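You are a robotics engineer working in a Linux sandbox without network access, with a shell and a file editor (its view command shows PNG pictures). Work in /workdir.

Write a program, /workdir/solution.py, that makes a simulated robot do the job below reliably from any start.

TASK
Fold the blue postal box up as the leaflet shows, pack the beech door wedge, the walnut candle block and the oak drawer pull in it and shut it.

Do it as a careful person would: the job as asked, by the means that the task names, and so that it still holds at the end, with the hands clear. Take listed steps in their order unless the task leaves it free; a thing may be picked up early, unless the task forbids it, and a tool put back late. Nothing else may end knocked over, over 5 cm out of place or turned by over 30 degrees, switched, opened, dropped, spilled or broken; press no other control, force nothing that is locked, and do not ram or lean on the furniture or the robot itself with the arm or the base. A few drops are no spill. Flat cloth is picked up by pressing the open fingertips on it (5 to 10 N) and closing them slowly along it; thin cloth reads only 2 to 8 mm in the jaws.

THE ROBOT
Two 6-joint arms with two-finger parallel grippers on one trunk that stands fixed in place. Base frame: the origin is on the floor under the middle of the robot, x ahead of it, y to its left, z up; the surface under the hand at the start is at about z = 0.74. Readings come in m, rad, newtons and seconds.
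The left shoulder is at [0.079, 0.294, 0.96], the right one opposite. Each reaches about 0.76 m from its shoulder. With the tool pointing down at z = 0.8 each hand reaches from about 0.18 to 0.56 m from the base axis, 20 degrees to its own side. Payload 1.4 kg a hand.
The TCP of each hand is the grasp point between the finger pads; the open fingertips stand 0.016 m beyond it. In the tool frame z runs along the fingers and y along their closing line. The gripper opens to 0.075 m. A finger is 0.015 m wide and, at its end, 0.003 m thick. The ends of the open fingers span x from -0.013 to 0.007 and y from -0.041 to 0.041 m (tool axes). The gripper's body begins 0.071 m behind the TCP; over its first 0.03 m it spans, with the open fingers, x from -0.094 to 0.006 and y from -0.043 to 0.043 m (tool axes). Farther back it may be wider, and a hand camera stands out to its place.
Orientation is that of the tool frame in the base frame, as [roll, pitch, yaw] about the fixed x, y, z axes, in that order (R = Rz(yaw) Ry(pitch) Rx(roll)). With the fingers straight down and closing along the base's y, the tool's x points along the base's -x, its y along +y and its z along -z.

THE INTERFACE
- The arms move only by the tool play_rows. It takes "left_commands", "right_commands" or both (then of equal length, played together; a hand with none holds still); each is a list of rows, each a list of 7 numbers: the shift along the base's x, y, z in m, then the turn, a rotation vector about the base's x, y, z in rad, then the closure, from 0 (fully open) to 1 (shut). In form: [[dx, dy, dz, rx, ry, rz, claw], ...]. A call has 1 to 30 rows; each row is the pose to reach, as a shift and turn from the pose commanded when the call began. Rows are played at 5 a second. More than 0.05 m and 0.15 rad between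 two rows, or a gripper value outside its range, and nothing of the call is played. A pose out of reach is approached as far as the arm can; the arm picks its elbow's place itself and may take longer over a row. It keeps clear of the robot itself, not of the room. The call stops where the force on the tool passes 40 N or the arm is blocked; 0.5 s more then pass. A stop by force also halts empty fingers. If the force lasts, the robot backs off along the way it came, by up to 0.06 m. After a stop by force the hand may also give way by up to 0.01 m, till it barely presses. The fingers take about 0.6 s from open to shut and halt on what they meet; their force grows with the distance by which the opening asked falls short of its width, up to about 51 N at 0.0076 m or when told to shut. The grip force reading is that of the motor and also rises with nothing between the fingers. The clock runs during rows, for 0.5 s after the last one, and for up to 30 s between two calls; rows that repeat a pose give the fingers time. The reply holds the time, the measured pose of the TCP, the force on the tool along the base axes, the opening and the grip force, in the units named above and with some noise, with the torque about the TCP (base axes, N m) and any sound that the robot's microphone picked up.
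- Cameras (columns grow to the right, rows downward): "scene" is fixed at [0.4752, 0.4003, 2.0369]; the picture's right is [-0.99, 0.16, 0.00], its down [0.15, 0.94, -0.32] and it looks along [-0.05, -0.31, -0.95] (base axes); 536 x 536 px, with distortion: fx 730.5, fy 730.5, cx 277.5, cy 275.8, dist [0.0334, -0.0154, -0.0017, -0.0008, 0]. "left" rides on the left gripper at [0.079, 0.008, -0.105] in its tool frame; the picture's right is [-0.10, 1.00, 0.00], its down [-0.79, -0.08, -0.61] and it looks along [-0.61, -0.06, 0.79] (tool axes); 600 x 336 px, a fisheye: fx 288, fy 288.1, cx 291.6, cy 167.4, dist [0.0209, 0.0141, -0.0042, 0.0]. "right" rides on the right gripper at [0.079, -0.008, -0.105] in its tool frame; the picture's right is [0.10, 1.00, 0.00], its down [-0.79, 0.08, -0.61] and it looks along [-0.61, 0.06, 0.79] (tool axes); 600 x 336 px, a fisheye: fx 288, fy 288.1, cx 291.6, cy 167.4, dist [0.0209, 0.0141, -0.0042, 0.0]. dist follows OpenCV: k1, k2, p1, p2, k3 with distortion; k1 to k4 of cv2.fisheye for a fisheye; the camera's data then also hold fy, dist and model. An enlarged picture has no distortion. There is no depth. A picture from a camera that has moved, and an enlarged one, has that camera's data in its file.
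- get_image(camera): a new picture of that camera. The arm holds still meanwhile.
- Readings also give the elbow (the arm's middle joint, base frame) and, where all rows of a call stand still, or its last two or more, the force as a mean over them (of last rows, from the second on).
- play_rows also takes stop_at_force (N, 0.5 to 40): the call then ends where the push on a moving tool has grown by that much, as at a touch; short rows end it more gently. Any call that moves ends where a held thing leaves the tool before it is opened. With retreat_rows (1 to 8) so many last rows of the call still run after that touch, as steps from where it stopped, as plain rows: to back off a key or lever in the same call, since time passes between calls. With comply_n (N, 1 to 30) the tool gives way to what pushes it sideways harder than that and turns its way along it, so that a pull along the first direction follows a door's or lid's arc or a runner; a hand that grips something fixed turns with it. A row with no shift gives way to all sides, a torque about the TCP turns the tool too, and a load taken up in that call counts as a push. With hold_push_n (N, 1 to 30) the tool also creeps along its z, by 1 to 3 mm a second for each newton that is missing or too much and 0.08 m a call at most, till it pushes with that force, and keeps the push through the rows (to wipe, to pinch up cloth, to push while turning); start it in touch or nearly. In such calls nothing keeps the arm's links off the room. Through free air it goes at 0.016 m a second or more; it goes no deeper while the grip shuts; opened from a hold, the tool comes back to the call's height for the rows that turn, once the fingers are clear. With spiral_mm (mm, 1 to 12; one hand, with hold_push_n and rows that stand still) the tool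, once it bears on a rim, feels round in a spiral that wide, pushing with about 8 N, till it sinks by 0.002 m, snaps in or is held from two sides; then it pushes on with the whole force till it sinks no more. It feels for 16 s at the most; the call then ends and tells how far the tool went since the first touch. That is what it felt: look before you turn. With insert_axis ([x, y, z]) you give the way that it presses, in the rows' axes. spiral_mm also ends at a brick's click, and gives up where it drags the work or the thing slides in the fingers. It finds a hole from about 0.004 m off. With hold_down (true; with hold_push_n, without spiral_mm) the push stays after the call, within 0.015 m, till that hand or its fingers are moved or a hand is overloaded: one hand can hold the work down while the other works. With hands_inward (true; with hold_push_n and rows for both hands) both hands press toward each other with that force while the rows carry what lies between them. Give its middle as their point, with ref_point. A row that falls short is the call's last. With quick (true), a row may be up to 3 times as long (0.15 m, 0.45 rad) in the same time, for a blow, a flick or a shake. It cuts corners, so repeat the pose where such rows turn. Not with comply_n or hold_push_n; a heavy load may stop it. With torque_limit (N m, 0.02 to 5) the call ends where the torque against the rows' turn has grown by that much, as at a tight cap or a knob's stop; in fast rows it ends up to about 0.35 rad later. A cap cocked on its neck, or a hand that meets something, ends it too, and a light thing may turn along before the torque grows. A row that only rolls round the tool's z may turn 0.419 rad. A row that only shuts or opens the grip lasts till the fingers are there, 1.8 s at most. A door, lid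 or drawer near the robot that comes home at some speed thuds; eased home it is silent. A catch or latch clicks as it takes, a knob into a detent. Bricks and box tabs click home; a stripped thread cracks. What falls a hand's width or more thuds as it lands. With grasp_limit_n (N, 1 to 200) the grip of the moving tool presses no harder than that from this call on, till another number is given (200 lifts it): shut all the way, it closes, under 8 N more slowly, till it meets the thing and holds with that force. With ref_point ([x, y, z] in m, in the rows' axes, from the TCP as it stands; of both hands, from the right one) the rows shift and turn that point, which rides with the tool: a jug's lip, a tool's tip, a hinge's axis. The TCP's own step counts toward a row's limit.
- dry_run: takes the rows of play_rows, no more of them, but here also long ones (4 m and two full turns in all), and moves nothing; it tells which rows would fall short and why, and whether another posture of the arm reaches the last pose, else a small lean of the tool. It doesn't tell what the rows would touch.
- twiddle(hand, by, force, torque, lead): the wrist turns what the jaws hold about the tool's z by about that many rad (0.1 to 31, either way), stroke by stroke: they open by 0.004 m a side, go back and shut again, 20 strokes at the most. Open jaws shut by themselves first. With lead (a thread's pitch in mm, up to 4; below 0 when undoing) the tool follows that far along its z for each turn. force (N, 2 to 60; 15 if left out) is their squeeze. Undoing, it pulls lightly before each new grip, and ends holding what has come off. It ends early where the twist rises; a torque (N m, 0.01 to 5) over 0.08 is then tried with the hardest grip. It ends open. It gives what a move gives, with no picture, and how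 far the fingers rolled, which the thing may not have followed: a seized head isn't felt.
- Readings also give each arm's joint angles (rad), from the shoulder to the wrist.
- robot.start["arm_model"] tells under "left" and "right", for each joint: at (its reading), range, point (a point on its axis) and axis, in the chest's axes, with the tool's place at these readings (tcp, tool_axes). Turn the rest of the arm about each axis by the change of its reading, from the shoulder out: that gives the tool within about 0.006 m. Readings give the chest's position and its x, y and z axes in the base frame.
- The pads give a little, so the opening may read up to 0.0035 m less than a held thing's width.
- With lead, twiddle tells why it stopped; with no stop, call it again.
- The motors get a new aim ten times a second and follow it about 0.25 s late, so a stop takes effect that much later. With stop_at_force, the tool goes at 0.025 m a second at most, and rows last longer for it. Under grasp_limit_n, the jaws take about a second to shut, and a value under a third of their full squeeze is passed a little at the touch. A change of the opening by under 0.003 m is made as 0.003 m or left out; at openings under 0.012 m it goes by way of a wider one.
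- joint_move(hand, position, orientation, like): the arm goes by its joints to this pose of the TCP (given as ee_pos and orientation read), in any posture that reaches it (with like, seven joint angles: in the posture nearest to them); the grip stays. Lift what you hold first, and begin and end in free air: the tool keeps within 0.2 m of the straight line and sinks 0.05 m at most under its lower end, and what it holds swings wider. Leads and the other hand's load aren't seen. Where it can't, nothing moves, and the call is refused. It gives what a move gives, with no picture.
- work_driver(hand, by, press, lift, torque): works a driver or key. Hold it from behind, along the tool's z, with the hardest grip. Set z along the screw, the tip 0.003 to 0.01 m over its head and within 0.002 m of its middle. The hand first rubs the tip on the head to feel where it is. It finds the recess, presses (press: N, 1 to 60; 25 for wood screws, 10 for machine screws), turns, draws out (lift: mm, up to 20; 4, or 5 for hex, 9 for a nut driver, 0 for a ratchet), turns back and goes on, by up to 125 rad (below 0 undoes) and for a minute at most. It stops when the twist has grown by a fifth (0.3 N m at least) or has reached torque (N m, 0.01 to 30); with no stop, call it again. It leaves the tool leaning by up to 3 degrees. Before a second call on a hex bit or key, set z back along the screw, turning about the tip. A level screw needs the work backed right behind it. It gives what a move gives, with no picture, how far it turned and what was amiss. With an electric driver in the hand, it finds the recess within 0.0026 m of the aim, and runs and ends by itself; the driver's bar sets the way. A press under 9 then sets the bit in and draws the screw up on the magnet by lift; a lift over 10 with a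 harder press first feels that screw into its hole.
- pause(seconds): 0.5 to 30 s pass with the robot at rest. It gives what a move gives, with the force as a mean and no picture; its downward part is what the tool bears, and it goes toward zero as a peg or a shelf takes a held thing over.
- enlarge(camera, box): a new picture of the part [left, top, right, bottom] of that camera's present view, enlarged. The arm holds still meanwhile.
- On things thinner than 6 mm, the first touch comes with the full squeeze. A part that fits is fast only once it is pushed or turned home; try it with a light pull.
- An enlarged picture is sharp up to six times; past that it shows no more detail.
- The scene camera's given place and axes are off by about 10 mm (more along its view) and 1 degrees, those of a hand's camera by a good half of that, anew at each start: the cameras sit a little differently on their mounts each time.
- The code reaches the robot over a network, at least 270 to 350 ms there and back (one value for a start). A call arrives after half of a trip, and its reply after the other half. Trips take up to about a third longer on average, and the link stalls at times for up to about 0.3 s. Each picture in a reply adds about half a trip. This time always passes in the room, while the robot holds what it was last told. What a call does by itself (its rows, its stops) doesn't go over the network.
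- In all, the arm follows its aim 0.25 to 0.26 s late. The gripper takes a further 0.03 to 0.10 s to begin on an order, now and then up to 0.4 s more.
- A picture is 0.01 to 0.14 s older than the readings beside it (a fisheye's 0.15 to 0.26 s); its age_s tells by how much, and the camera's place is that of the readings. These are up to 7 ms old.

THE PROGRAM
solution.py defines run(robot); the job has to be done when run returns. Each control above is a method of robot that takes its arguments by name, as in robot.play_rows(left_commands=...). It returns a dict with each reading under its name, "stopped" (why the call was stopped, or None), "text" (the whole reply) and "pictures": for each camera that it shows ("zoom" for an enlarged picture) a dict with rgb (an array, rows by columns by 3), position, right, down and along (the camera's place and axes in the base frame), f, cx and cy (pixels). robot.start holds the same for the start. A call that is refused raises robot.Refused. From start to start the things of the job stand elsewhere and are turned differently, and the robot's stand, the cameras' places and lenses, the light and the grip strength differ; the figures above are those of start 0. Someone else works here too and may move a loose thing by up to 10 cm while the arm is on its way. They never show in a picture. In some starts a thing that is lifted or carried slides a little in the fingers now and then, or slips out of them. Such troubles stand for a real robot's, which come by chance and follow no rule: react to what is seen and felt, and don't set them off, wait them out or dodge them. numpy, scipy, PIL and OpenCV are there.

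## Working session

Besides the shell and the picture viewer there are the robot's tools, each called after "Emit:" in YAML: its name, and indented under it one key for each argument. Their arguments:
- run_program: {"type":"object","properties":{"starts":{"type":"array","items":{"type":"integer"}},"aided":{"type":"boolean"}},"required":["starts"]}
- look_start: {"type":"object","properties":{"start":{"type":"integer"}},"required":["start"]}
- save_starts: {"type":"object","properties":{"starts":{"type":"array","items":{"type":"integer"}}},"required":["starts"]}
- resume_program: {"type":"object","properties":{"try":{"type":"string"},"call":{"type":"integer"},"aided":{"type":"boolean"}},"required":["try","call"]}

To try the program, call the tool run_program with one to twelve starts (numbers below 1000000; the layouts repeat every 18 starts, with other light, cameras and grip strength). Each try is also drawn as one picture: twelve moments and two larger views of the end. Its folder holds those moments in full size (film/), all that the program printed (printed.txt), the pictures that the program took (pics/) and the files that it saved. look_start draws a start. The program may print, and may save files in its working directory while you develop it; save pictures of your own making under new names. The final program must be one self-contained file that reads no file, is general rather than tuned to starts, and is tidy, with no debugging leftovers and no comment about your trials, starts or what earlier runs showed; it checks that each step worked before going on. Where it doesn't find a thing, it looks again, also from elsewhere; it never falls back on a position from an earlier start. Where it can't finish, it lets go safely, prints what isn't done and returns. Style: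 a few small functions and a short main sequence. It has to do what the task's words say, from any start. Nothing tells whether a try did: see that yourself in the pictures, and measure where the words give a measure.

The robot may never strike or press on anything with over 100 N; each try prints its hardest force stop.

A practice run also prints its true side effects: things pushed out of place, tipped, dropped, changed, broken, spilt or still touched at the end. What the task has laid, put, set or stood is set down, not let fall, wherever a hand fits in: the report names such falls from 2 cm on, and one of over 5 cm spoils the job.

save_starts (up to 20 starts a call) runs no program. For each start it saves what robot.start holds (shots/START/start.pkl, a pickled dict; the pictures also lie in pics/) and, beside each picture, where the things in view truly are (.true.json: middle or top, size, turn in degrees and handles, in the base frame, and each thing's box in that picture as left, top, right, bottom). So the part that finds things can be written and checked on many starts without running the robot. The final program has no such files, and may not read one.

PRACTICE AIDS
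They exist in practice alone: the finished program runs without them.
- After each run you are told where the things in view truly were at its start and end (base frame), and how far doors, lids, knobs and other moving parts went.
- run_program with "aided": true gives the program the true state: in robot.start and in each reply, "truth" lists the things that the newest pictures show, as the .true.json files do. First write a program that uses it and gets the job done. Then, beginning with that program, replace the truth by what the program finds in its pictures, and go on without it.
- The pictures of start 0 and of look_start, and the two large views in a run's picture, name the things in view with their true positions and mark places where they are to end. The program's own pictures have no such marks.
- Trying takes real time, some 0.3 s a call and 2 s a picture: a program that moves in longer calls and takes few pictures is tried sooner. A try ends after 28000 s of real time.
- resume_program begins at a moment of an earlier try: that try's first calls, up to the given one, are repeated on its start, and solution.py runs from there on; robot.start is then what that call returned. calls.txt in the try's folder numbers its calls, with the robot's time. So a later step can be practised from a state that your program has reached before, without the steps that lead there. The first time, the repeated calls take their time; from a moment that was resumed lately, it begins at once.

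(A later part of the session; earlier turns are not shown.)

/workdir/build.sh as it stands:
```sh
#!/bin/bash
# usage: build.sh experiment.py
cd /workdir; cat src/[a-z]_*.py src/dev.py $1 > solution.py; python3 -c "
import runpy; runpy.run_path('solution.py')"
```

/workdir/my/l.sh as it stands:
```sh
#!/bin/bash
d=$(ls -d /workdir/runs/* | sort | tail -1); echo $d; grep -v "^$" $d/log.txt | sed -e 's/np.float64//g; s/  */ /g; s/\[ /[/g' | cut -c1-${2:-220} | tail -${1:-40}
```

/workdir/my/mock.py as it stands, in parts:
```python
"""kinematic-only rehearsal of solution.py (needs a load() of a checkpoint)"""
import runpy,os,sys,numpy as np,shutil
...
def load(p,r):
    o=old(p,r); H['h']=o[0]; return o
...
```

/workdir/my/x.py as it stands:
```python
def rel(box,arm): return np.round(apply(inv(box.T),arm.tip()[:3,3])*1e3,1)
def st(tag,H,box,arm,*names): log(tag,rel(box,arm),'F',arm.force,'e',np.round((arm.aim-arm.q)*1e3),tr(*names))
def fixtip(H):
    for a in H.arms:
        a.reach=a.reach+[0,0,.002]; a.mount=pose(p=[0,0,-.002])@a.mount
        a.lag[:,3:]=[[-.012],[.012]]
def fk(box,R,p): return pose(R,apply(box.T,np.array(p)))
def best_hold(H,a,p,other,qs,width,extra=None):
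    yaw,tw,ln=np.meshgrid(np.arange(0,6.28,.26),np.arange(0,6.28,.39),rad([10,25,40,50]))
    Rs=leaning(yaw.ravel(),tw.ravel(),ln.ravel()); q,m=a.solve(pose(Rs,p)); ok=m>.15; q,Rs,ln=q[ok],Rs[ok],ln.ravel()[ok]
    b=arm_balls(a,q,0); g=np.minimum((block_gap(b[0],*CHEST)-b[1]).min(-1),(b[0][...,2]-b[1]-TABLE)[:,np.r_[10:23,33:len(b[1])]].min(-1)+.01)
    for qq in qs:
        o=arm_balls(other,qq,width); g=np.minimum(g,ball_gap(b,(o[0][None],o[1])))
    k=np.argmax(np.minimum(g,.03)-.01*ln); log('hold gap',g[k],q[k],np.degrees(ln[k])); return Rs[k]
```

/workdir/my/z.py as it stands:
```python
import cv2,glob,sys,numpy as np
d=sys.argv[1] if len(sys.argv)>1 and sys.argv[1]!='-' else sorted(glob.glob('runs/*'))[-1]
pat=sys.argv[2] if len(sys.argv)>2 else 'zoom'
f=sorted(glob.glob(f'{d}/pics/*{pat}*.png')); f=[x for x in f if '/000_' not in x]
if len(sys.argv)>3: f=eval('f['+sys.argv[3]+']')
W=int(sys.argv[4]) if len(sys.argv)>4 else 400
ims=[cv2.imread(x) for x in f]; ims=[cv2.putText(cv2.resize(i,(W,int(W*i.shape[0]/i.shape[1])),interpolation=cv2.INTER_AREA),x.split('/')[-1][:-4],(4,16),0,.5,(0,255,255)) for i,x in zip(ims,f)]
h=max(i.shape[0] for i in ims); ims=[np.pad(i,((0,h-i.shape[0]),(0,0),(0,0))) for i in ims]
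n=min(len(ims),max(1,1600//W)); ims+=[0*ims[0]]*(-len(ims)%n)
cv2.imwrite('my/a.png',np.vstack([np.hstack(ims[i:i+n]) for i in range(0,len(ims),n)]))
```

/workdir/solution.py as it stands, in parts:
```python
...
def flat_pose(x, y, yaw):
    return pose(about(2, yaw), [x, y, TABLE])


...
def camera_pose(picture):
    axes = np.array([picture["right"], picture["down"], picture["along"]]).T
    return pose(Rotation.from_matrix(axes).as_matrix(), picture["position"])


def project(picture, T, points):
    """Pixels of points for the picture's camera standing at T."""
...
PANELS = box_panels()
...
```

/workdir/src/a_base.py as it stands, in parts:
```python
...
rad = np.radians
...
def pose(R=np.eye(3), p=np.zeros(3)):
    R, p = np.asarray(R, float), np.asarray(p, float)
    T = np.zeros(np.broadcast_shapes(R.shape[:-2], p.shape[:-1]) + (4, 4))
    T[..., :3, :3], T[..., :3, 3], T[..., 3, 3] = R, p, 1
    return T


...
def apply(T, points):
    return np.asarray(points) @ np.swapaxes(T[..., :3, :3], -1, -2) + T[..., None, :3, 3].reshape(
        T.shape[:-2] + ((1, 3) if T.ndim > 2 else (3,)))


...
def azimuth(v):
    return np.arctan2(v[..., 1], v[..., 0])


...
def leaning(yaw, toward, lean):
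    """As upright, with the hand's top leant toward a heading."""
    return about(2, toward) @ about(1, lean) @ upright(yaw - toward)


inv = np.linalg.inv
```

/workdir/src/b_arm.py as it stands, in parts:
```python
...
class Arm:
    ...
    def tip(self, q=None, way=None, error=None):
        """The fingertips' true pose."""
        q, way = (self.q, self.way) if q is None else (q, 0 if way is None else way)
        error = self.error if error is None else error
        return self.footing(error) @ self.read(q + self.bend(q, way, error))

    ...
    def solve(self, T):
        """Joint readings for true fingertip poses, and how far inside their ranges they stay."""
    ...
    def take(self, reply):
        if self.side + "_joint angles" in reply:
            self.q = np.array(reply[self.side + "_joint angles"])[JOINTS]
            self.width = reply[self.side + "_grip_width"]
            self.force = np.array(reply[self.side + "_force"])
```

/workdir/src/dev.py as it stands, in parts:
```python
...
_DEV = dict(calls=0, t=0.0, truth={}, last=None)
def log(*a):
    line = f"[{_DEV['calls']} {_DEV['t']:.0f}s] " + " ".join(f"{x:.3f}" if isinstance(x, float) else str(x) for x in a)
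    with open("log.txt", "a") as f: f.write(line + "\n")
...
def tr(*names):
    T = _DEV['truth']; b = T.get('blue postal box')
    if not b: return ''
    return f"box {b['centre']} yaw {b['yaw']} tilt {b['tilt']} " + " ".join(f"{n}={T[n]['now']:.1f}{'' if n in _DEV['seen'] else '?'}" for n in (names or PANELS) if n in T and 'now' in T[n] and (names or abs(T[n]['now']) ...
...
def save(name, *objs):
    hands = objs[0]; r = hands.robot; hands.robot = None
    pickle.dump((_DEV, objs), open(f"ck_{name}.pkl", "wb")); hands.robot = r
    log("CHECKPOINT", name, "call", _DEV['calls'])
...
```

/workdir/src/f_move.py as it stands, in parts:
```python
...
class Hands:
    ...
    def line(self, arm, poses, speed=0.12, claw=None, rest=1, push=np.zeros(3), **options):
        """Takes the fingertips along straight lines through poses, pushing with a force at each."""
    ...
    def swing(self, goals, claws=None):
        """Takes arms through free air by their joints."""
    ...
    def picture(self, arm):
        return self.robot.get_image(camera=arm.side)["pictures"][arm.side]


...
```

View /workdir/my/a.png

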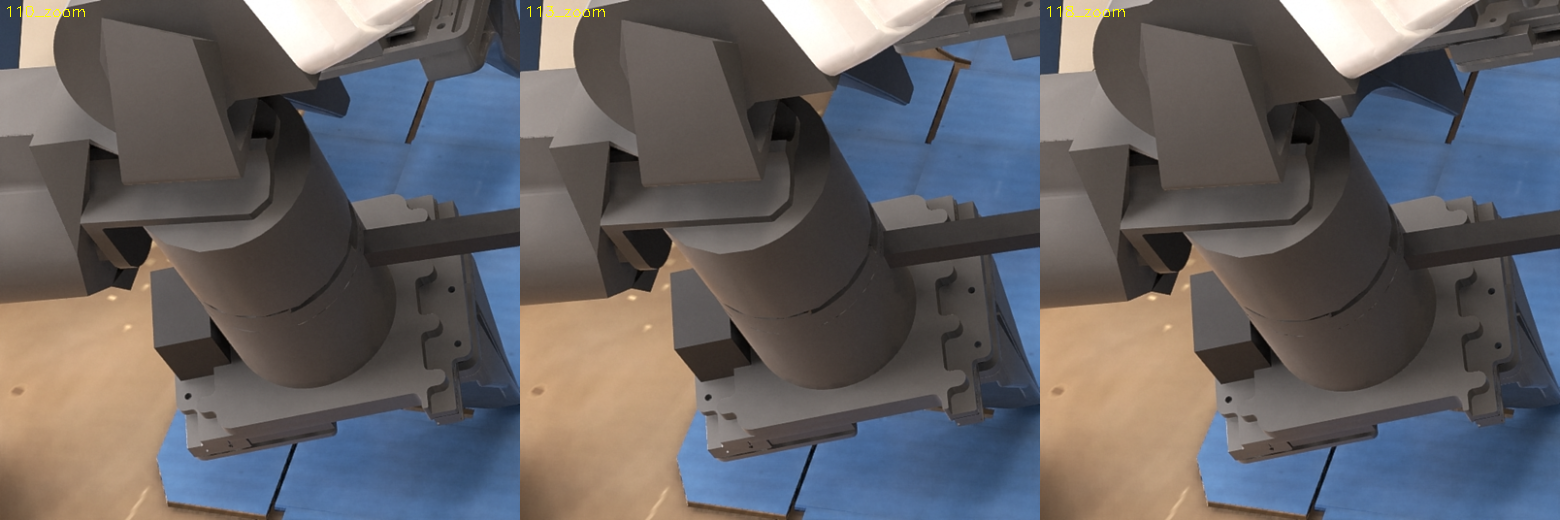

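```bash
cd /workdir; cat > my/e4.py <<'E'
def main(robot):
    H,box=load('/workdir/runs/012_start6/ck_pre.pkl',robot)
    L,R=H.arms; yaw=azimuth(box.T[:3,0]); B=box.T[:3,:3]
    R.lag[:,1]=[-.039,.028]
    F=lambda a,f,t=0:B@(f*np.array([np.cos(rad(a)),0,-np.sin(rad(a))])+t*np.array([np.sin(rad(a)),0,np.cos(rad(a))]))
    Rw=leaning(yaw+np.pi/2,yaw+np.pi,rad(20))
    s=np.sign(Rw[:,1]@-B[:,0]); off=pose(p=[0,-s*.0375,0])
    P=lambda u,z:fk(box,Rw,[u,.02,z])@off
    arc=lambda a,r:P(-.0865-r*np.cos(rad(a)),.002+r*np.sin(rad(a)))
    def S(tag): log(tag,np.round(apply(inv(box.T),(R.tip()@inv(off))[:3,3])*1e3,1),'e',np.round((R.aim-R.q)*1e3),rel(box,L),tr('side-','back ear-'))
    hp=[-.02,.01,.002]
    Rh=best_hold(H,L,apply(box.T,np.array(hp)),R,[R.solve(arc(a,.045))[0] for a in (0,30,60)],.075)
    log(R.solve(arc(0,.06)),R.solve(arc(45,.05)))
    H.line(R,[P(-.147,.02),P(-.147,.002)],.08,push=[[0,0,0],[0,0,-1.5]]); S('down')
    H.line(L,[pose(p=[0,0,.03])@L.tip()]); H.swing({L:L.solve(fk(box,Rh,np.add(hp,[0,0,.03])))[0]})
    H.line(L,[fk(box,Rh,hp)]*2,.05,push=[[0,0,0],[0,0,-12]],rest=2); st('holder',H,box,L)
    save('pre',H,box)
    for k,f in enumerate((5,7,9)):
        if k: H.line(R,[pose(p=[0,0,.005])@R.tip(),P(-.147,.03),P(-.147,.002)],.08,push=[[0,0,0],[0,0,0],[0,0,-1.5]]); S('down')
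        H.line(L,[fk(box,Rh,hp)],push=F(0,-f/2,-12))
        H.line(R,[P(-.1375,.002)]*2,.02,push=[F(0,2,-1),F(0,f,-4)],rest=3); S(f'pre{f}')
        A=(1,10,20,30,40)
        H.line(R,[arc(a,.051) for a in A],.08,push=[F(a,f,1) for a in A],rest=1); S(f'arc')
        if _DEV['truth']['side-']['now']>20: break
    H.picture(R)
    save('lifted',H,box)
E
cat my/x.py my/e4.py > my/tmp.py; ./build.sh my/tmp.py; python3 my/mock.py 29 | grep -i -E "margin|error|Trace|line|TRIAL|gap|array"
```

```text
[76 162s] hold gap 0.031 [ 0.854  0.639  2.286 -0.504  1.363 -1.667] 40.000
[76 162s] (array([ 0.442,  1.292,  0.658,  1.388,  1.25 , -0.627]), np.float64(0.1343418492892577)) (array([ 0.481,  1.136,  0.825,  1.366,  1.241, -0.587]), np.float64(0.1699283101489235))
```

```bash
cd /workdir; sed -i 's/-12/-10/g' my/e4.py; cat my/x.py my/e4.py > my/tmp.py; ./build.sh my/tmp.py
```

```text
(no output)
```

Emit:
resume_program:
  try: "012_start6"
  call: 76
  aided: true

```text
start 6: the program ran to its end; ended at 195 s after 16 calls; force stops 0; side effects: post box is still touched; picture: runs/017_start6/film.png
truly, at the start (base frame, m): blue postal box middle [0.357, -0.019, 0.741], turned 153.0 degrees; beech door wedge middle [0.608, 0.043, 0.754], turned 100.0 degrees; blue postal box inside top [0.356, -0.02, 0.743], turned 153.0 degrees; walnut candle block middle [0.675, -0.045, 0.754], turned 155.0 degrees; oak drawer pull middle [0.562, 0.226, 0.754], turned 47.0 degrees; blue postal box right front ear middle [0.305, 0.128, 0.741], turned to -0.0 degrees (shut 90.0, open 0.0); blue postal box front wall middle [0.405, 0.077, 0.741], turned to -0.0 degrees (shut 90.0, open 0.0); blue postal box wall top middle [0.418, 0.103, 0.741], turned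 to -0.0 degrees (shut 90.0, open 0.0); blue postal box right side middle [0.256, 0.032, 0.741], turned to 0.0 degrees (shut 90.0, open 0.0); blue postal box inner wall middle [0.431, 0.128, 0.741], turned to -0.0 degrees (shut 90.0, open 0.0); blue postal box back wall middle [0.308, -0.115, 0.741], turned to -0.0 degrees (shut 90.0, open 0.0); blue postal box lid middle [0.262, -0.206, 0.741], turned to 0.0 degrees (shut 90.0, open 0.0); blue postal box left back ear middle [0.409, -0.165, 0.741], turned to 0.0 degrees (shut 90.0, open 0.0); blue postal box left lid wing middle [0.352, -0.254, 0.741], turned to 0.0 degrees (shut 90.0, open 0.0); blue postal box right back ear middle [0.209, -0.064, 0.741], turned to 0.0 degrees (shut 90.0, open 0.0); blue postal box right lid wing middle [0.17, -0.163, 0.741], turned to 0.0 degrees (shut 90.0, open 0.0)
truly, at the end (base frame, m): blue postal box middle [0.362, -0.022, 0.741], turned 153.0 degrees; beech door wedge middle [0.608, 0.043, 0.754], turned 100.0 degrees; blue postal box inside top [0.361, -0.024, 0.743], turned 153.0 degrees; walnut candle block middle [0.675, -0.045, 0.754], turned 155.0 degrees; oak drawer pull middle [0.562, 0.226, 0.754], turned 47.0 degrees; blue postal box left side middle [0.462, -0.073, 0.742], turned to 0.1 degrees (shut 90.0, open 0.0); blue postal box front wall middle [0.41, 0.074, 0.742], turned to 0.0 degrees (shut 90.0, open 0.0); blue postal box back wall middle [0.313, -0.118, 0.741], turned to 0.0 degrees (shut 90.0, open 0.0); blue postal box left back ear middle [0.413, -0.168, 0.742], turned to 0.1 degrees (shut 90.0, open 0.0); blue postal box right side middle [0.262, 0.029, 0.742], turned to 0.1 degrees (shut 90.0, open 0.0); blue postal box wall top middle [0.423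, 0.099, 0.742], turned to -0.0 degrees (shut 90.0, open 0.0); blue postal box left front ear middle [0.51, 0.023, 0.742], turned to 0.1 degrees (shut 90.0, open 0.0); blue postal box right front ear middle [0.31, 0.124, 0.742], turned to 0.0 degrees (shut 90.0, open 0.0); blue postal box right back ear middle [0.213, -0.067, 0.742], turned to 0.0 degrees (shut 90.0, open 0.0); blue postal box inner wall middle [0.436, 0.125, 0.742], turned to -0.0 degrees (shut 90.0, open 0.0); blue postal box lid middle [0.267, -0.209, 0.742], turned to -0.0 degrees (shut 90.0, open 0.0)
truly, parts that move: blue postal box right front ear turns from 90 (shut) to 0 (open) degrees: -0 at the start, -0 to -0 on the way, 0 at the end; blue postal box front wall turns from 90 (shut) to 0 (open) degrees: -0 at the start, -0 to 0.1 on the way, 0 at the end; blue postal box wall top turns from 90 (shut) to 0 (open) degrees: -0 at the start, -0 to -0 on the way, -0 at the end; blue postal box right side turns from 90 (shut) to 0 (open) degrees: 0 at the start, 0 to 0.1 on the way, 0.1 at the end; blue postal box inner wall turns from 90 (shut) to 0 (open) degrees: -0 at the start, -0 to -0 on the way, -0 at the end; blue postal box back wall turns from 90 (shut) to 0 (open) degrees: -0 at the start, -0 to -0 on the way, 0 at the end; blue postal box lid turns from 90 (shut) to 0 (open) degrees: 0 at the start, 0 to 0 on the way, -0 at the end; blue postal box left back ear turns from 90 (shut) to 0 (open) degrees: 0 at the start, 0 to 0.1 on the way, 0.1 at the end
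```

```bash
cd /workdir; my/l.sh
```

```text
/workdir/runs/017_start6
[76 162s] hold gap 0.031 [0.854 0.639 2.286 -0.504 1.363 -1.667] 40.000
[76 162s] (array([0.442, 1.292, 0.658, 1.388, 1.25 , -0.627]), (0.1343418492892577)) (array([0.481, 1.136, 0.825, 1.366, 1.241, -0.587]), (0.1699283101489235))
[77 164s] down [-152.3 15.5 2.9] e [-10. 45. 8. 3. -19. -15.] [73.2 -51.1 3.6] box [0.357, -0.019, 0.741] yaw 153.0 tilt 0 side-=-0.0 back ear-=0.1
[80 173s] holder [-13.6 8.7 1.3] F [-3.2 4.7 18.8] e [3. 92. 40. 150. 6. 19.] box [0.36, -0.021, 0.741] yaw 153.0 tilt 0 
[80 173s] CHECKPOINT pre call 80
[82 176s] pre5 [-139.1 19.3 2.3] e [32. 4. 7. 51. -69. 27.] [-15.8 8.1 1.8] box [0.36, -0.021, 0.741] yaw 153.0 tilt 0 side-=0.2 back ear-=0.1
[83 178s] arc [-96.9 21.4 30.2] e [-3. -37. 19. 12. -17. 8.] [-16.5 8. 2.3] box [0.36, -0.021, 0.741] yaw 153.0 tilt 0 side-=0.0 back ear-=0.1
[84 181s] down [-144.8 23.5 2.4] e [-10. 47. -8. -23. 11. -15.] [-16.5 7.8 1.8] box [0.361, -0.021, 0.741] yaw 153.0 tilt 0 side-=0.0 back ear-=0.1
[86 184s] pre7 [-138.8 23.2 3. ] e [44. -3. 29. 54. -101. 35.] [-17.3 7.7 2.4] box [0.361, -0.022, 0.741] yaw 153.0 tilt 0 side-=0.0 back ear-=0.1
[87 186s] arc [-86.8 23.1 26.3] e [-3. -39. 18. 11. -11. 12.] [-17.8 7.5 2.7] box [0.361, -0.022, 0.741] yaw 153.0 tilt 0 side-=0.0 back ear-=0.1
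[88 189s] down [-145.2 22.6 2.2] e [-10. 36. 13. -35. 12. -11.] [-18.1 7.3 2.6] box [0.361, -0.022, 0.741] yaw 153.0 tilt 0 side-=0.0 back ear-=0.1
[90 192s] pre9 [-138.2 23.3 2.7] e [53. 18. 0. 108. -128. 42.] [-17.7 6.9 2.4] box [0.361, -0.022, 0.741] yaw 153.0 tilt 0 side-=0.0 back ear-=0.1
[91 194s] arc [-77.2 26.1 21.5] e [-6. -39. 9. 16. -16. 13.] [-18. 6.6 2.6] box [0.362, -0.022, 0.741] yaw 153.0 tilt 0 side-=0.1 back ear-=0.1
[92 194s] CHECKPOINT lifted call 92
```

```bash
cd /workdir; cat > my/e5.py <<'E'
def main(robot):
    H,box=load('/workdir/runs/012_start6/ck_pre.pkl',robot)
    L,R=H.arms; yaw=azimuth(box.T[:3,0]); B=box.T[:3,:3]
    R.lag[:,1]=[-.039,.028]
    F=lambda a,f,t=0:B@(f*np.array([0,-np.cos(rad(a)),-np.sin(rad(a))])+t*np.array([0,-np.sin(rad(a)),np.cos(rad(a))]))
    Rw=leaning(yaw,yaw+np.pi/2,rad(8))
    s=np.sign(Rw[:,1]@B[:,1]); off=pose(p=[0,-s*.0375,0])
    P=lambda v,z:fk(box,Rw,[-.117,v,z])@off
    arc=lambda a,r:P(.0785+r*np.cos(rad(a)),.002+r*np.sin(rad(a)))
    def S(tag): log(tag,np.round(apply(inv(box.T),(R.tip()@inv(off))[:3,3])*1e3,1),'e',np.round((R.aim-R.q)*1e3),rel(box,L),tr('side-','back ear-'))
    hp=[-.1,-.06,.002]
    Rh=best_hold(H,L,apply(box.T,np.array(hp)),R,[R.solve(arc(a,.05))[0] for a in (0,60,110)],.075)
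    log(R.solve(arc(0,.06)),R.solve(arc(45,.05)))
    H.line(R,[pose(p=[0,0,.04])@R.tip(),P(.146,.04)]); 
    H.line(L,[pose(p=[0,0,.03])@L.tip()]); H.swing({L:L.solve(fk(box,Rh,np.add(hp,[0,0,.03])))[0]})
    H.line(L,[fk(box,Rh,hp)],.05,rest=2); H.line(L,[fk(box,Rh,hp)],push=[0,0,-10]); st('holder',H,box,L)
    H.line(R,[P(.146,.002)],.04,push=[0,0,-1.5]); S('down')
    save('pre',H,box)
    for k,f in enumerate((3,4.5)):
        if k: H.line(R,[pose(p=[0,0,.005])@R.tip(),P(.146,.03),P(.146,.002)],.08,push=[[0,0,0],[0,0,0],[0,0,-1.5]]); S('down')
        H.line(R,[P(.1375,.002)]*2,.02,push=[F(0,f,-1),F(0,f,-4)],rest=3); S(f'pre{f}')
        A=(1,10,20,30)
        H.line(R,[arc(a,.059) for a in A],.08,push=[F(a,f,.3) for a in A],rest=1); S(f'arc')
        if _DEV['truth']['back ear-']['now']>15: break
    H.picture(R)
    H.line(R,[arc(45,.059)],.08,push=F(45,f,.3)); S('45')
    H.line(R,[arc(60,.045)],.05,push=F(60,0,.3)); S('60')
    save('lifted',H,box)
    def test(a):
        H.line(R,[arc(x,.045) for x in np.linspace(60,a,4)],.05,push=F(a,0,.3)); S(f'at {a}')
        H.picture(R)
        H.line(R,[arc(x,.045) for x in np.linspace(a,15,5)],.05); S(f'back from {a}')
        H.take(H.robot.pause(seconds=3)); S('later')
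    for a in (60,90,120): test(a)
E
cat my/x.py my/e5.py > my/tmp.py; ./build.sh my/tmp.py; python3 my/mock.py 29 | grep -i -E "margin|error|Trace|line|TRIAL|gap|array"
```

```text
[76 162s] hold gap 0.031 [0.442 1.31  0.735 1.037 1.143 0.961] 25.000
[76 162s] (array([0.231, 0.695, 1.806, 0.524, 1.423, 0.77 ]), np.float64(1.0118657663908666)) (array([0.277, 0.668, 1.684, 0.669, 1.427, 0.816]), np.float64(0.8667770501014566))
```

Emit:
resume_program:
  try: "012_start6"
  call: 76
  aided: true

```text
start 6: the program ran to its end; ended at 221 s after 26 calls; force stops 0; side effects: post box left side is still touched; post box left back ear is still touched; picture: runs/018_start6/film.png
truly, at the start (base frame, m): blue postal box middle [0.357, -0.019, 0.741], turned 153.0 degrees; beech door wedge middle [0.608, 0.043, 0.754], turned 100.0 degrees; blue postal box inside top [0.356, -0.02, 0.743], turned 153.0 degrees; walnut candle block middle [0.675, -0.045, 0.754], turned 155.0 degrees; oak drawer pull middle [0.562, 0.226, 0.754], turned 47.0 degrees; blue postal box right front ear middle [0.305, 0.128, 0.741], turned to -0.0 degrees (shut 90.0, open 0.0); blue postal box front wall middle [0.405, 0.077, 0.741], turned to -0.0 degrees (shut 90.0, open 0.0); blue postal box wall top middle [0.418, 0.103, 0.741], turned to -0.0 degrees (shut 90.0, open 0.0); blue postal box right side middle [0.256, 0.032, 0.741], turned to 0.0 degrees (shut 90.0, open 0.0); blue postal box inner wall middle [0.431, 0.128, 0.741], turned to -0.0 degrees (shut 90.0, open 0.0); blue postal box back wall middle [0.308, -0.115, 0.741], turned to -0.0 degrees (shut 90.0, open 0.0); blue postal box lid middle [0.262, -0.206, 0.741], turned to 0.0 degrees (shut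 90.0, open 0.0); blue postal box left back ear middle [0.409, -0.165, 0.741], turned to 0.0 degrees (shut 90.0, open 0.0); blue postal box left lid wing middle [0.352, -0.254, 0.741], turned to 0.0 degrees (shut 90.0, open 0.0); blue postal box right back ear middle [0.209, -0.064, 0.741], turned to 0.0 degrees (shut 90.0, open 0.0); blue postal box right lid wing middle [0.17, -0.163, 0.741], turned to 0.0 degrees (shut 90.0, open 0.0)
truly, at the end (base frame, m): blue postal box middle [0.358, -0.02, 0.742], turned 154.0 degrees; beech door wedge middle [0.608, 0.043, 0.754], turned 100.0 degrees; blue postal box inside top [0.357, -0.022, 0.743], turned 154.0 degrees; walnut candle block middle [0.675, -0.045, 0.754], turned 155.0 degrees; oak drawer pull middle [0.562, 0.226, 0.754], turned 47.0 degrees; blue postal box left back ear middle [0.412, -0.165, 0.746], turned to 9.0 degrees (shut 90.0, open 0.0); blue postal box left front ear middle [0.506, 0.027, 0.742], turned to 0.1 degrees (shut 90.0, open 0.0); blue postal box left side middle [0.459, -0.069, 0.741], turned to 0.0 degrees (shut 90.0, open 0.0); blue postal box front wall middle [0.405, 0.076, 0.742], turned to 0.1 degrees (shut 90.0, open 0.0); blue postal box back wall middle [0.311, -0.117, 0.742], turned to 0.0 degrees (shut 90.0, open 0.0); blue postal box wall top middle [0.417, 0.102, 0.742], turned to -0.0 degrees (shut 90.0, open 0.0); blue postal box left lid wing middle [0.357, -0.256, 0.742], turned to -0.1 degrees (shut 90.0, open 0.0); blue postal box inner wall middle [0.43, 0.128, 0.742], turned to -0.0 degrees (shut 90.0, open 0.0); blue postal box lid middle [0.267, -0.209, 0.742], turned to 0.0 degrees (shut 90.0, open 0.0); blue postal box right front ear middle [0.304, 0.125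, 0.742], turned to 0.0 degrees (shut 90.0, open 0.0); box leaflet middle [0.547, -0.325, 0.873], turned -130.0 degrees
truly, parts that move: blue postal box right front ear turns from 90 (shut) to 0 (open) degrees: -0 at the start, -0 to -0 on the way, 0 at the end; blue postal box front wall turns from 90 (shut) to 0 (open) degrees: -0 at the start, -0 to 0.1 on the way, 0.1 at the end; blue postal box wall top turns from 90 (shut) to 0 (open) degrees: -0 at the start, -0 to -0 on the way, -0 at the end; blue postal box right side turns from 90 (shut) to 0 (open) degrees: 0 at the start, 0 to 0.1 on the way, 0.1 at the end; blue postal box inner wall turns from 90 (shut) to 0 (open) degrees: -0 at the start, -0 to -0 on the way, -0 at the end; blue postal box back wall turns from 90 (shut) to 0 (open) degrees: -0 at the start, -0 to -0 on the way, 0 at the end; blue postal box lid turns from 90 (shut) to 0 (open) degrees: 0 at the start, 0 to 0.2 on the way, 0 at the end; blue postal box left back ear turns from 90 (shut) to 0 (open) degrees: 0 at the start, 0 to 45.8 on the way, 9 at the end
```

```bash
cd /workdir; my/l.sh; python3 my/z.py - right -4: 600
```

```text
/workdir/runs/018_start6
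[76 162s] hold gap 0.031 [0.442 1.31 0.735 1.037 1.143 0.961] 25.000
[76 162s] (array([0.231, 0.695, 1.806, 0.524, 1.423, 0.77 ]), (1.0118657663908666)) (array([0.277, 0.668, 1.684, 0.669, 1.427, 0.816]), (0.8667770501014566))
[81 176s] holder [-95.6 -59.8 2.9] F [0.6 -0.3 13.4] e [-2. 88. 35. -33. 119. -0.] box [0.357, -0.019, 0.742] yaw 153.0 tilt 0 
[82 178s] down [-112.9 151.2 0.3] e [-6. 29. 13. -28. 16. 10.] [-95.6 -59.8 2.9] box [0.357, -0.019, 0.742] yaw 153.0 tilt 0 side-=0.0 back ear-=0.1
[82 178s] CHECKPOINT pre call 82
[83 180s] pre3 [-112.9 141.9 -0.3] e [15. 33. -21. -53. -14. 13.] [-95.3 -59.5 2.9] box [0.357, -0.019, 0.742] yaw 153.0 tilt 0 side-=0.0 back ear-=0.1
[84 182s] arc [-128.7 113.3 37.2] e [8. -23. -15. 17. -12. 10.] [-95.4 -59.2 3.1] box [0.358, -0.019, 0.742] yaw 153.0 tilt 0 side-=0.0 back ear-=-0.0
[85 185s] down [-110.6 152.5 2.2] e [-8. 30. 18. -47. 16. -11.] [-95.6 -59.2 3.1] box [0.358, -0.019, 0.742] yaw 153.0 tilt 0 side-=0.0 back ear-=0.0
[86 187s] pre4.5 [-117.3 135.2 0.4] e [18. 29. -15. -63. -25. 21.] [-95.6 -59.1 3.2] box [0.358, -0.019, 0.742] yaw 154.0 tilt 0 side-=0.0 back ear-=-0.0
[87 189s] arc [-118.9 125.7 32.9] e [17. -33. -24. -47. -26. 24.] [-95.8 -60.1 3.2] box [0.358, -0.02, 0.742] yaw 154.0 tilt 0 side-=0.0 back ear-=33.5
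[89 191s] 45 [-118.9 118.1 42.6] e [16. -29. -26. -29. -15. 24.] [-95.8 -60.1 3.2] box [0.358, -0.02, 0.742] yaw 154.0 tilt 0 side-=0.0 back ear-=45.8
[90 193s] 60 [-118.6 117.8 42.4] e [22. 32. -26. -30. -32. 26.] [-95.8 -59.8 3.5] box [0.358, -0.02, 0.742] yaw 154.0 tilt 0 side-=-0.0 back ear-=45.7
[90 193s] CHECKPOINT lifted call 90
[91 194s] at 60 [-118. 117.9 42.5] e [20. 32. -26. -32. -34. 26.] [-95.6 -59.7 3. ] box [0.358, -0.02, 0.742] yaw 154.0 tilt 0 side-=0.0 back ear-=45.7
[93 197s] back from 60 [-114.9 122.7 12.6] e [-11. 21. 18. -23. -12. -10.] [-95.6 -59.7 3. ] box [0.358, -0.02, 0.742] yaw 154.0 tilt 0 side-=0.0 back ear-=10.7
[94 201s] later [-114.6 123.4 11.9] e [-9. 20. 16. -22. -10. -10.] [-95.6 -59.4 3.2] box [0.358, -0.02, 0.742] yaw 154.0 tilt 0 side-=0.0 back ear-=10.1
[95 203s] at 90 [-118.2 77. 46. ] e [10. 25. -19. 14. 13. 9.] [-95.6 -59.4 3.2] box [0.358, -0.02, 0.742] yaw 154.0 tilt 0 side-=0.0 back ear-=16.1
[97 206s] back from 90 [-114.8 123.1 12.3] e [-9. 23. 13. -18. -10. -12.] [-95.1 -59.1 3. ] box [0.358, -0.02, 0.742] yaw 154.0 tilt 0 side-=0.0 back ear-=9.9
[98 210s] later [-114.4 123.3 11.2] e [-9. 21. 11. -15. -9. -10.] [-95.1 -59.1 3. ] box [0.358, -0.02, 0.742] yaw 154.0 tilt 0 side-=0.0 back ear-=9.4
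[99 214s] at 120 [-117.7 54.3 39.8] e [5. 27. -21. 16. 5. 5.] [-95.1 -59.1 3. ] box [0.358, -0.02, 0.742] yaw 154.0 tilt 0 side-=0.0 back ear-=16.1
[101 217s] back from 120 [-113.6 122.9 11.2] e [-11. 21. 11. -16. -9. -12.] [-95.1 -59. 3.2] box [0.358, -0.02, 0.742] yaw 154.0 tilt 0 side-=0.0 back ear-=9.5
[102 221s] later [-113. 123.1 10.9] e [-11. 21. 9. -15. -7. -12.] [-95.5 -59. 3.1] box [0.358, -0.02, 0.742] yaw 154.0 tilt 0 side-=0.0 back ear-=9.0
```

View /workdir/my/a.png

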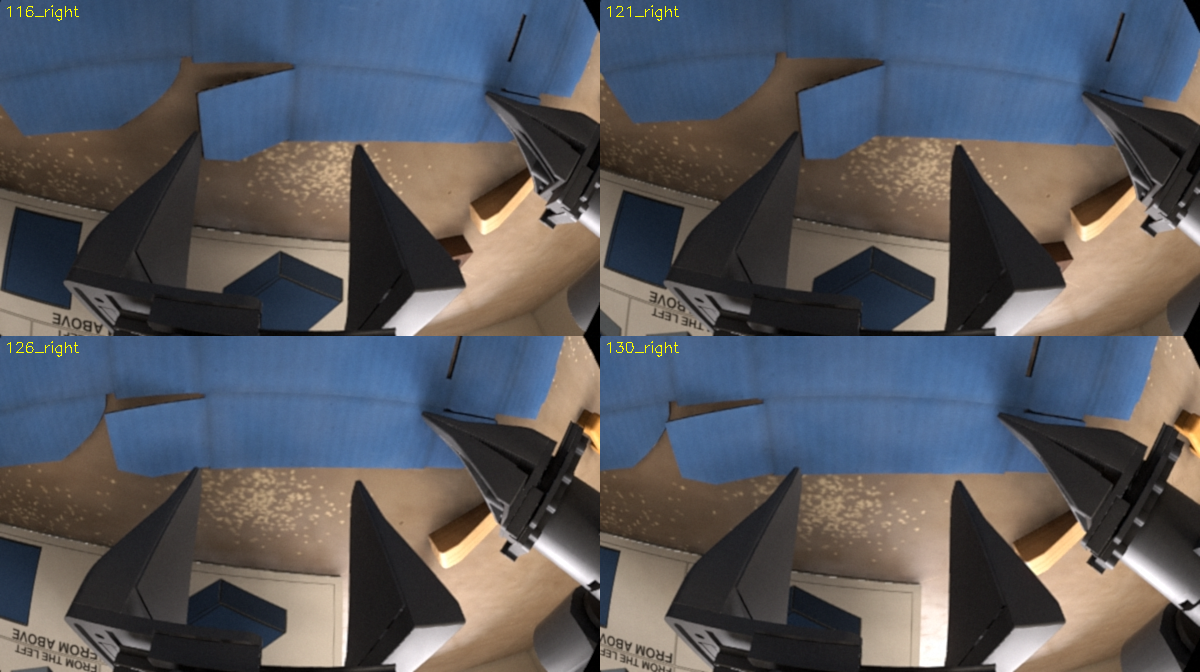

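```bash
cd /workdir; cat > my/e5.py <<'E'
def main(robot):
    H,box=load('/workdir/runs/018_start6/ck_lifted.pkl',robot)
    L,R=H.arms; yaw=azimuth(box.T[:3,0]); B=box.T[:3,:3]
    F=lambda a,f,t=0:B@(f*np.array([0,-np.cos(rad(a)),-np.sin(rad(a))])+t*np.array([0,-np.sin(rad(a)),np.cos(rad(a))]))
    Rw=leaning(yaw,yaw+np.pi/2,rad(8))
    s=np.sign(Rw[:,1]@B[:,1]); off=pose(p=[0,-s*.0375,0])
    P=lambda v,z:fk(box,Rw,[-.115,v,z])@off
    def arc(a,r=.059):
        e=np.array([.0785+r*np.cos(rad(a)),.002+r*np.sin(rad(a))])
        if a<75: e=e+.011*np.array([-np.sin(rad(8)),-np.cos(rad(8))])
        else: e=np.array([.0785+.047*np.cos(rad(a)),.002+.047*np.sin(rad(a))])+.0015*np.array([np.sin(rad(a)),-np.cos(rad(a))])
        return P(*e)
    def S(tag): log(tag,np.round(apply(inv(box.T),(R.tip()@inv(off))[:3,3])*1e3,1),'e',np.round((R.aim-R.q)*1e3),tr('side-','back ear-'))
    H.line(R,[P(.135,.05),P(.155,.03),P(.15,.005)],.08); S('out')
    cur=16
    def test(a,cur):
        A=np.linspace(cur,a,max(2,int((a-cur)/12)))
        H.line(R,[arc(x) for x in A],.06,push=[F(x,2 if x<55 else 0,1) for x in A],rest=2); S(f'at {a}')
        H.line(R,[arc(a-8)],.03,push=F(a,0,1),rest=2); S(f'at {a-8}')
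        A=np.linspace(a-8,18,8)
        H.line(R,[arc(x) for x in A]+[P(.15,.006)],.06); S(f'back from {a}')
        H.take(H.robot.pause(seconds=4)); S('later')
        return _DEV['truth']['back ear-']['now']
    for a in (70,95,120,140,160): cur=test(a,cur)
    H.take(H.robot.pause(seconds=20)); S('much later')
    H.picture(R)
    save('ear',H,box)
E
cat my/x.py my/e5.py > my/tmp.py; ./build.sh my/tmp.py; python3 my/mock.py 29 | grep -i -E "margin|error|Trace|line|TRIAL|gap|array"
```

```text
(no output)
```

Emit:
resume_program:
  try: "018_start6"
  call: 90
  aided: true

```text
start 6: the program ran to its end; ended at 281 s after 23 calls; force stops 0; side effects: post box left side is still touched; post box left back ear is still touched; picture: runs/019_start6/film.png
truly, at the start (base frame, m): blue postal box middle [0.357, -0.019, 0.741], turned 153.0 degrees; beech door wedge middle [0.608, 0.043, 0.754], turned 100.0 degrees; blue postal box inside top [0.356, -0.02, 0.743], turned 153.0 degrees; walnut candle block middle [0.675, -0.045, 0.754], turned 155.0 degrees; oak drawer pull middle [0.562, 0.226, 0.754], turned 47.0 degrees; blue postal box right front ear middle [0.305, 0.128, 0.741], turned to -0.0 degrees (shut 90.0, open 0.0); blue postal box front wall middle [0.405, 0.077, 0.741], turned to -0.0 degrees (shut 90.0, open 0.0); blue postal box wall top middle [0.418, 0.103, 0.741], turned to -0.0 degrees (shut 90.0, open 0.0); blue postal box right side middle [0.256, 0.032, 0.741], turned to 0.0 degrees (shut 90.0, open 0.0); blue postal box inner wall middle [0.431, 0.128, 0.741], turned to -0.0 degrees (shut 90.0, open 0.0); blue postal box back wall middle [0.308, -0.115, 0.741], turned to -0.0 degrees (shut 90.0,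 open 0.0); blue postal box lid middle [0.262, -0.206, 0.741], turned to 0.0 degrees (shut 90.0, open 0.0); blue postal box left back ear middle [0.409, -0.165, 0.741], turned to 0.0 degrees (shut 90.0, open 0.0); blue postal box left lid wing middle [0.352, -0.254, 0.741], turned to 0.0 degrees (shut 90.0, open 0.0); blue postal box right back ear middle [0.209, -0.064, 0.741], turned to 0.0 degrees (shut 90.0, open 0.0); blue postal box right lid wing middle [0.17, -0.163, 0.741], turned to 0.0 degrees (shut 90.0, open 0.0)
truly, at the end (base frame, m): blue postal box middle [0.358, -0.021, 0.742], turned 154.0 degrees; beech door wedge middle [0.608, 0.043, 0.754], turned 100.0 degrees; blue postal box inside top [0.357, -0.022, 0.743], turned 154.0 degrees; walnut candle block middle [0.675, -0.045, 0.754], turned 155.0 degrees; oak drawer pull middle [0.562, 0.226, 0.754], turned 47.0 degrees; blue postal box left back ear middle [0.424, -0.141, 0.77], turned to 86.2 degrees (shut 90.0, open 0.0); blue postal box left front ear middle [0.506, 0.028, 0.742], turned to 0.1 degrees (shut 90.0, open 0.0); blue postal box left side middle [0.459, -0.069, 0.741], turned to 0.0 degrees (shut 90.0, open 0.0); blue postal box left lid wing middle [0.357, -0.256, 0.742], turned to -0.0 degrees (shut 90.0, open 0.0); blue postal box front wall middle [0.405, 0.076, 0.742], turned to 0.1 degrees (shut 90.0, open 0.0); blue postal box back wall middle [0.311, -0.117, 0.742], turned to 0.0 degrees (shut 90.0, open 0.0); blue postal box wall top middle [0.417, 0.102, 0.742], turned to -0.0 degrees (shut 90.0, open 0.0); blue postal box inner wall middle [0.43, 0.128, 0.742], turned to -0.0 degrees (shut 90.0, open 0.0); blue postal box lid middle [0.267, -0.209, 0.742], turned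 to -0.0 degrees (shut 90.0, open 0.0); box leaflet middle [0.547, -0.325, 0.873], turned -130.0 degrees; blue postal box right front ear middle [0.304, 0.125, 0.742], turned to 0.0 degrees (shut 90.0, open 0.0)
truly, parts that move: blue postal box right front ear turns from 90 (shut) to 0 (open) degrees: -0 at the start, -0 to -0 on the way, 0 at the end; blue postal box front wall turns from 90 (shut) to 0 (open) degrees: -0 at the start, -0 to 0.1 on the way, 0.1 at the end; blue postal box wall top turns from 90 (shut) to 0 (open) degrees: -0 at the start, -0 to -0 on the way, -0 at the end; blue postal box right side turns from 90 (shut) to 0 (open) degrees: 0 at the start, 0 to 0.1 on the way, 0.1 at the end; blue postal box inner wall turns from 90 (shut) to 0 (open) degrees: -0 at the start, -0 to -0 on the way, -0 at the end; blue postal box back wall turns from 90 (shut) to 0 (open) degrees: -0 at the start, -0 to -0 on the way, 0 at the end; blue postal box lid turns from 90 (shut) to 0 (open) degrees: 0 at the start, 0 to 0.2 on the way, -0 at the end; blue postal box left back ear turns from 90 (shut) to 0 (open) degrees: 0 at the start, 0 to 163.1 on the way, 86.2 at the end
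```

```bash
cd /workdir; my/l.sh
```

```text
/workdir/runs/019_start6
[91 195s] out [-108.6 155.5 3.4] e [8. 23. 8. -33. -13. 7.] box [0.358, -0.02, 0.742] yaw 154.0 tilt 0 side-=0.0 back ear-=21.7
[92 198s] at 70 [-118.7 92.5 46.1] e [10. 22. -19. 12. 1. 13.] box [0.358, -0.02, 0.742] yaw 154.0 tilt 0 side-=0.0 back ear-=74.7
[93 200s] at 62 [-116.3 100.7 46.2] e [-8. -35. 12. -23. -0. -13.] box [0.358, -0.02, 0.742] yaw 154.0 tilt 0 side-=0.0 back ear-=67.4
[94 202s] back from 70 [-116.8 148.4 9.6] e [-9. -29. 14. -14. -14. -13.] box [0.358, -0.02, 0.742] yaw 154.0 tilt 0 side-=0.0 back ear-=37.2
[95 207s] later [-116.3 149.1 9.3] e [-8. -29. 12. -14. -13. -12.] box [0.358, -0.02, 0.742] yaw 154.0 tilt 0 side-=0.0 back ear-=37.2
[96 210s] at 95 [-119.1 72.1 47.5] e [11. 25. -23. 17. -1. 13.] box [0.358, -0.02, 0.742] yaw 154.0 tilt 0 side-=0.0 back ear-=98.0
[97 211s] at 87 [-118.1 77.4 50.9] e [-9. -39. 20. -22. -4. -13.] box [0.358, -0.02, 0.742] yaw 154.0 tilt 0 side-=0.0 back ear-=91.7
[98 214s] back from 95 [-116.2 148.7 8.4] e [-8. -34. 16. -16. -11. -12.] box [0.358, -0.02, 0.742] yaw 154.0 tilt 0 side-=0.0 back ear-=50.3
[99 219s] later [-116.9 149. 8.6] e [-6. -32. 14. -13. -11. -12.] box [0.358, -0.02, 0.742] yaw 154.0 tilt 0 side-=0.0 back ear-=50.3
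[100 222s] at 120 [-118.7 54.7 41.8] e [12. 26. -20. 10. 0. 15.] box [0.358, -0.02, 0.742] yaw 154.0 tilt 0 side-=0.0 back ear-=121.7
[101 224s] at 112 [-117.3 58.1 47. ] e [-10. -39. 19. -20. -0. -13.] box [0.358, -0.02, 0.742] yaw 154.0 tilt 0 side-=0.0 back ear-=115.2
[102 227s] back from 120 [-117. 147.1 9.4] e [-9. -35. 23. -20. -9. -12.] box [0.358, -0.02, 0.742] yaw 154.0 tilt 0 side-=0.0 back ear-=64.0
[103 232s] later [-117.3 147.5 9.3] e [-8. -34. 21. -18. -9. -10.] box [0.358, -0.02, 0.742] yaw 154.0 tilt 0 side-=0.0 back ear-=64.0
[104 236s] at 140 [-118.6 42.7 32. ] e [12. 26. -14. 7. 3. 13.] box [0.358, -0.02, 0.742] yaw 154.0 tilt 0 side-=0.0 back ear-=141.7
[105 237s] at 132 [-116.1 46.7 38.1] e [-8. -38. 18. 1. 3. -14.] box [0.358, -0.02, 0.742] yaw 154.0 tilt 0 side-=0.0 back ear-=133.0
[106 241s] back from 140 [-116.7 147.8 9.3] e [-11. -34. 21. -20. -16. -17.] box [0.358, -0.02, 0.742] yaw 154.0 tilt 0 side-=0.0 back ear-=74.9
[107 246s] later [-116.2 148.4 9. ] e [-11. -34. 19. -20. -16. -15.] box [0.358, -0.02, 0.742] yaw 154.0 tilt 0 side-=0.0 back ear-=74.9
[108 250s] at 160 [-116.4 35.5 16.5] e [9. 27. -20. -9. 9. 13.] box [0.358, -0.02, 0.742] yaw 154.0 tilt 0 side-=0.0 back ear-=163.1
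[109 251s] at 152 [-117.3 37.2 24.6] e [-6. -37. 17. 11. 7. -12.] box [0.358, -0.02, 0.742] yaw 154.0 tilt 0 side-=0.0 back ear-=153.3
[110 255s] back from 160 [-115.7 148.7 9.6] e [-9. -27. 10. -13. -11. -12.] box [0.358, -0.02, 0.742] yaw 154.0 tilt 0 side-=0.0 back ear-=86.4
[111 260s] later [-116. 149. 10.] e [-8. -25. 9. -13. -11. -10.] box [0.358, -0.02, 0.742] yaw 154.0 tilt 0 side-=0.0 back ear-=86.4
[112 281s] much later [-116.3 150.1 10.3] e [-4. -22. 5. -11. -9. -10.] box [0.358, -0.021, 0.742] yaw 154.0 tilt 0 side-=0.0 back ear-=86.2
[113 281s] CHECKPOINT ear call 113
```

```bash
cd /workdir
cat > my/top.py <<'E'
import pickle,runpy,numpy as np,cv2,json,sys
G=runpy.run_path('solution.py'); globals().update({k:v for k,v in G.items() if not k.startswith('__')})
S=3.0
ims=[]
for n in eval(sys.argv[1]):
    st=pickle.load(open(f'shots/{n}/start.pkl','rb')); p=st['pictures']['scene']
    x=np.arange(1.05,-.05,-S/1e3); y=np.arange(.75,-.8,-S/1e3); Y_,X_=np.meshgrid(y,x)
    px=project(p,camera_pose(p),np.stack([X_,Y_,0*X_+.74],-1)).astype(np.float32)
    im=cv2.remap(p['rgb'],px[...,0],px[...,1],cv2.INTER_LINEAR)[...,::-1].copy()
    to=lambda P:np.int32(np.stack([(.75-P[...,1]),(1.05-P[...,0])],-1)*1e3/S)
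    d=json.load(open(f'shots/{n}/pics/000_scene.true.json')); d=d if isinstance(d,list) else d['things']
    b=[t for t in d if t['name']=='blue postal box'][0]; T=flat_pose(*b['centre'][:2],rad(b['yaw']))
    for pn in PANELS.values(): cv2.polylines(im,[to(apply(T,np.c_[pn[3],0*pn[3][:,0]]))],True,(255,255,0))
    for s in (1,-1): cv2.circle(im,tuple(to(np.array([.06,.3*s]))),int(483/S),(0,255,255))
    cv2.line(im,tuple(to(np.array([.16,.46]))),tuple(to(np.array([.16,-.46]))),(0,0,255))
    cv2.putText(im,str(n),(5,25),0,.9,(0,255,0),2); ims.append(im)
cv2.imwrite('my/a.png',np.vstack([np.hstack(ims[i:i+3]) for i in range(0,len(ims),3)]))
E
python3 my/top.py "range(9)"; cp my/a.png my/top0.png; python3 my/top.py "range(9,18)"; cp my/a.png my/top1.png
```

```text
(no output)
```

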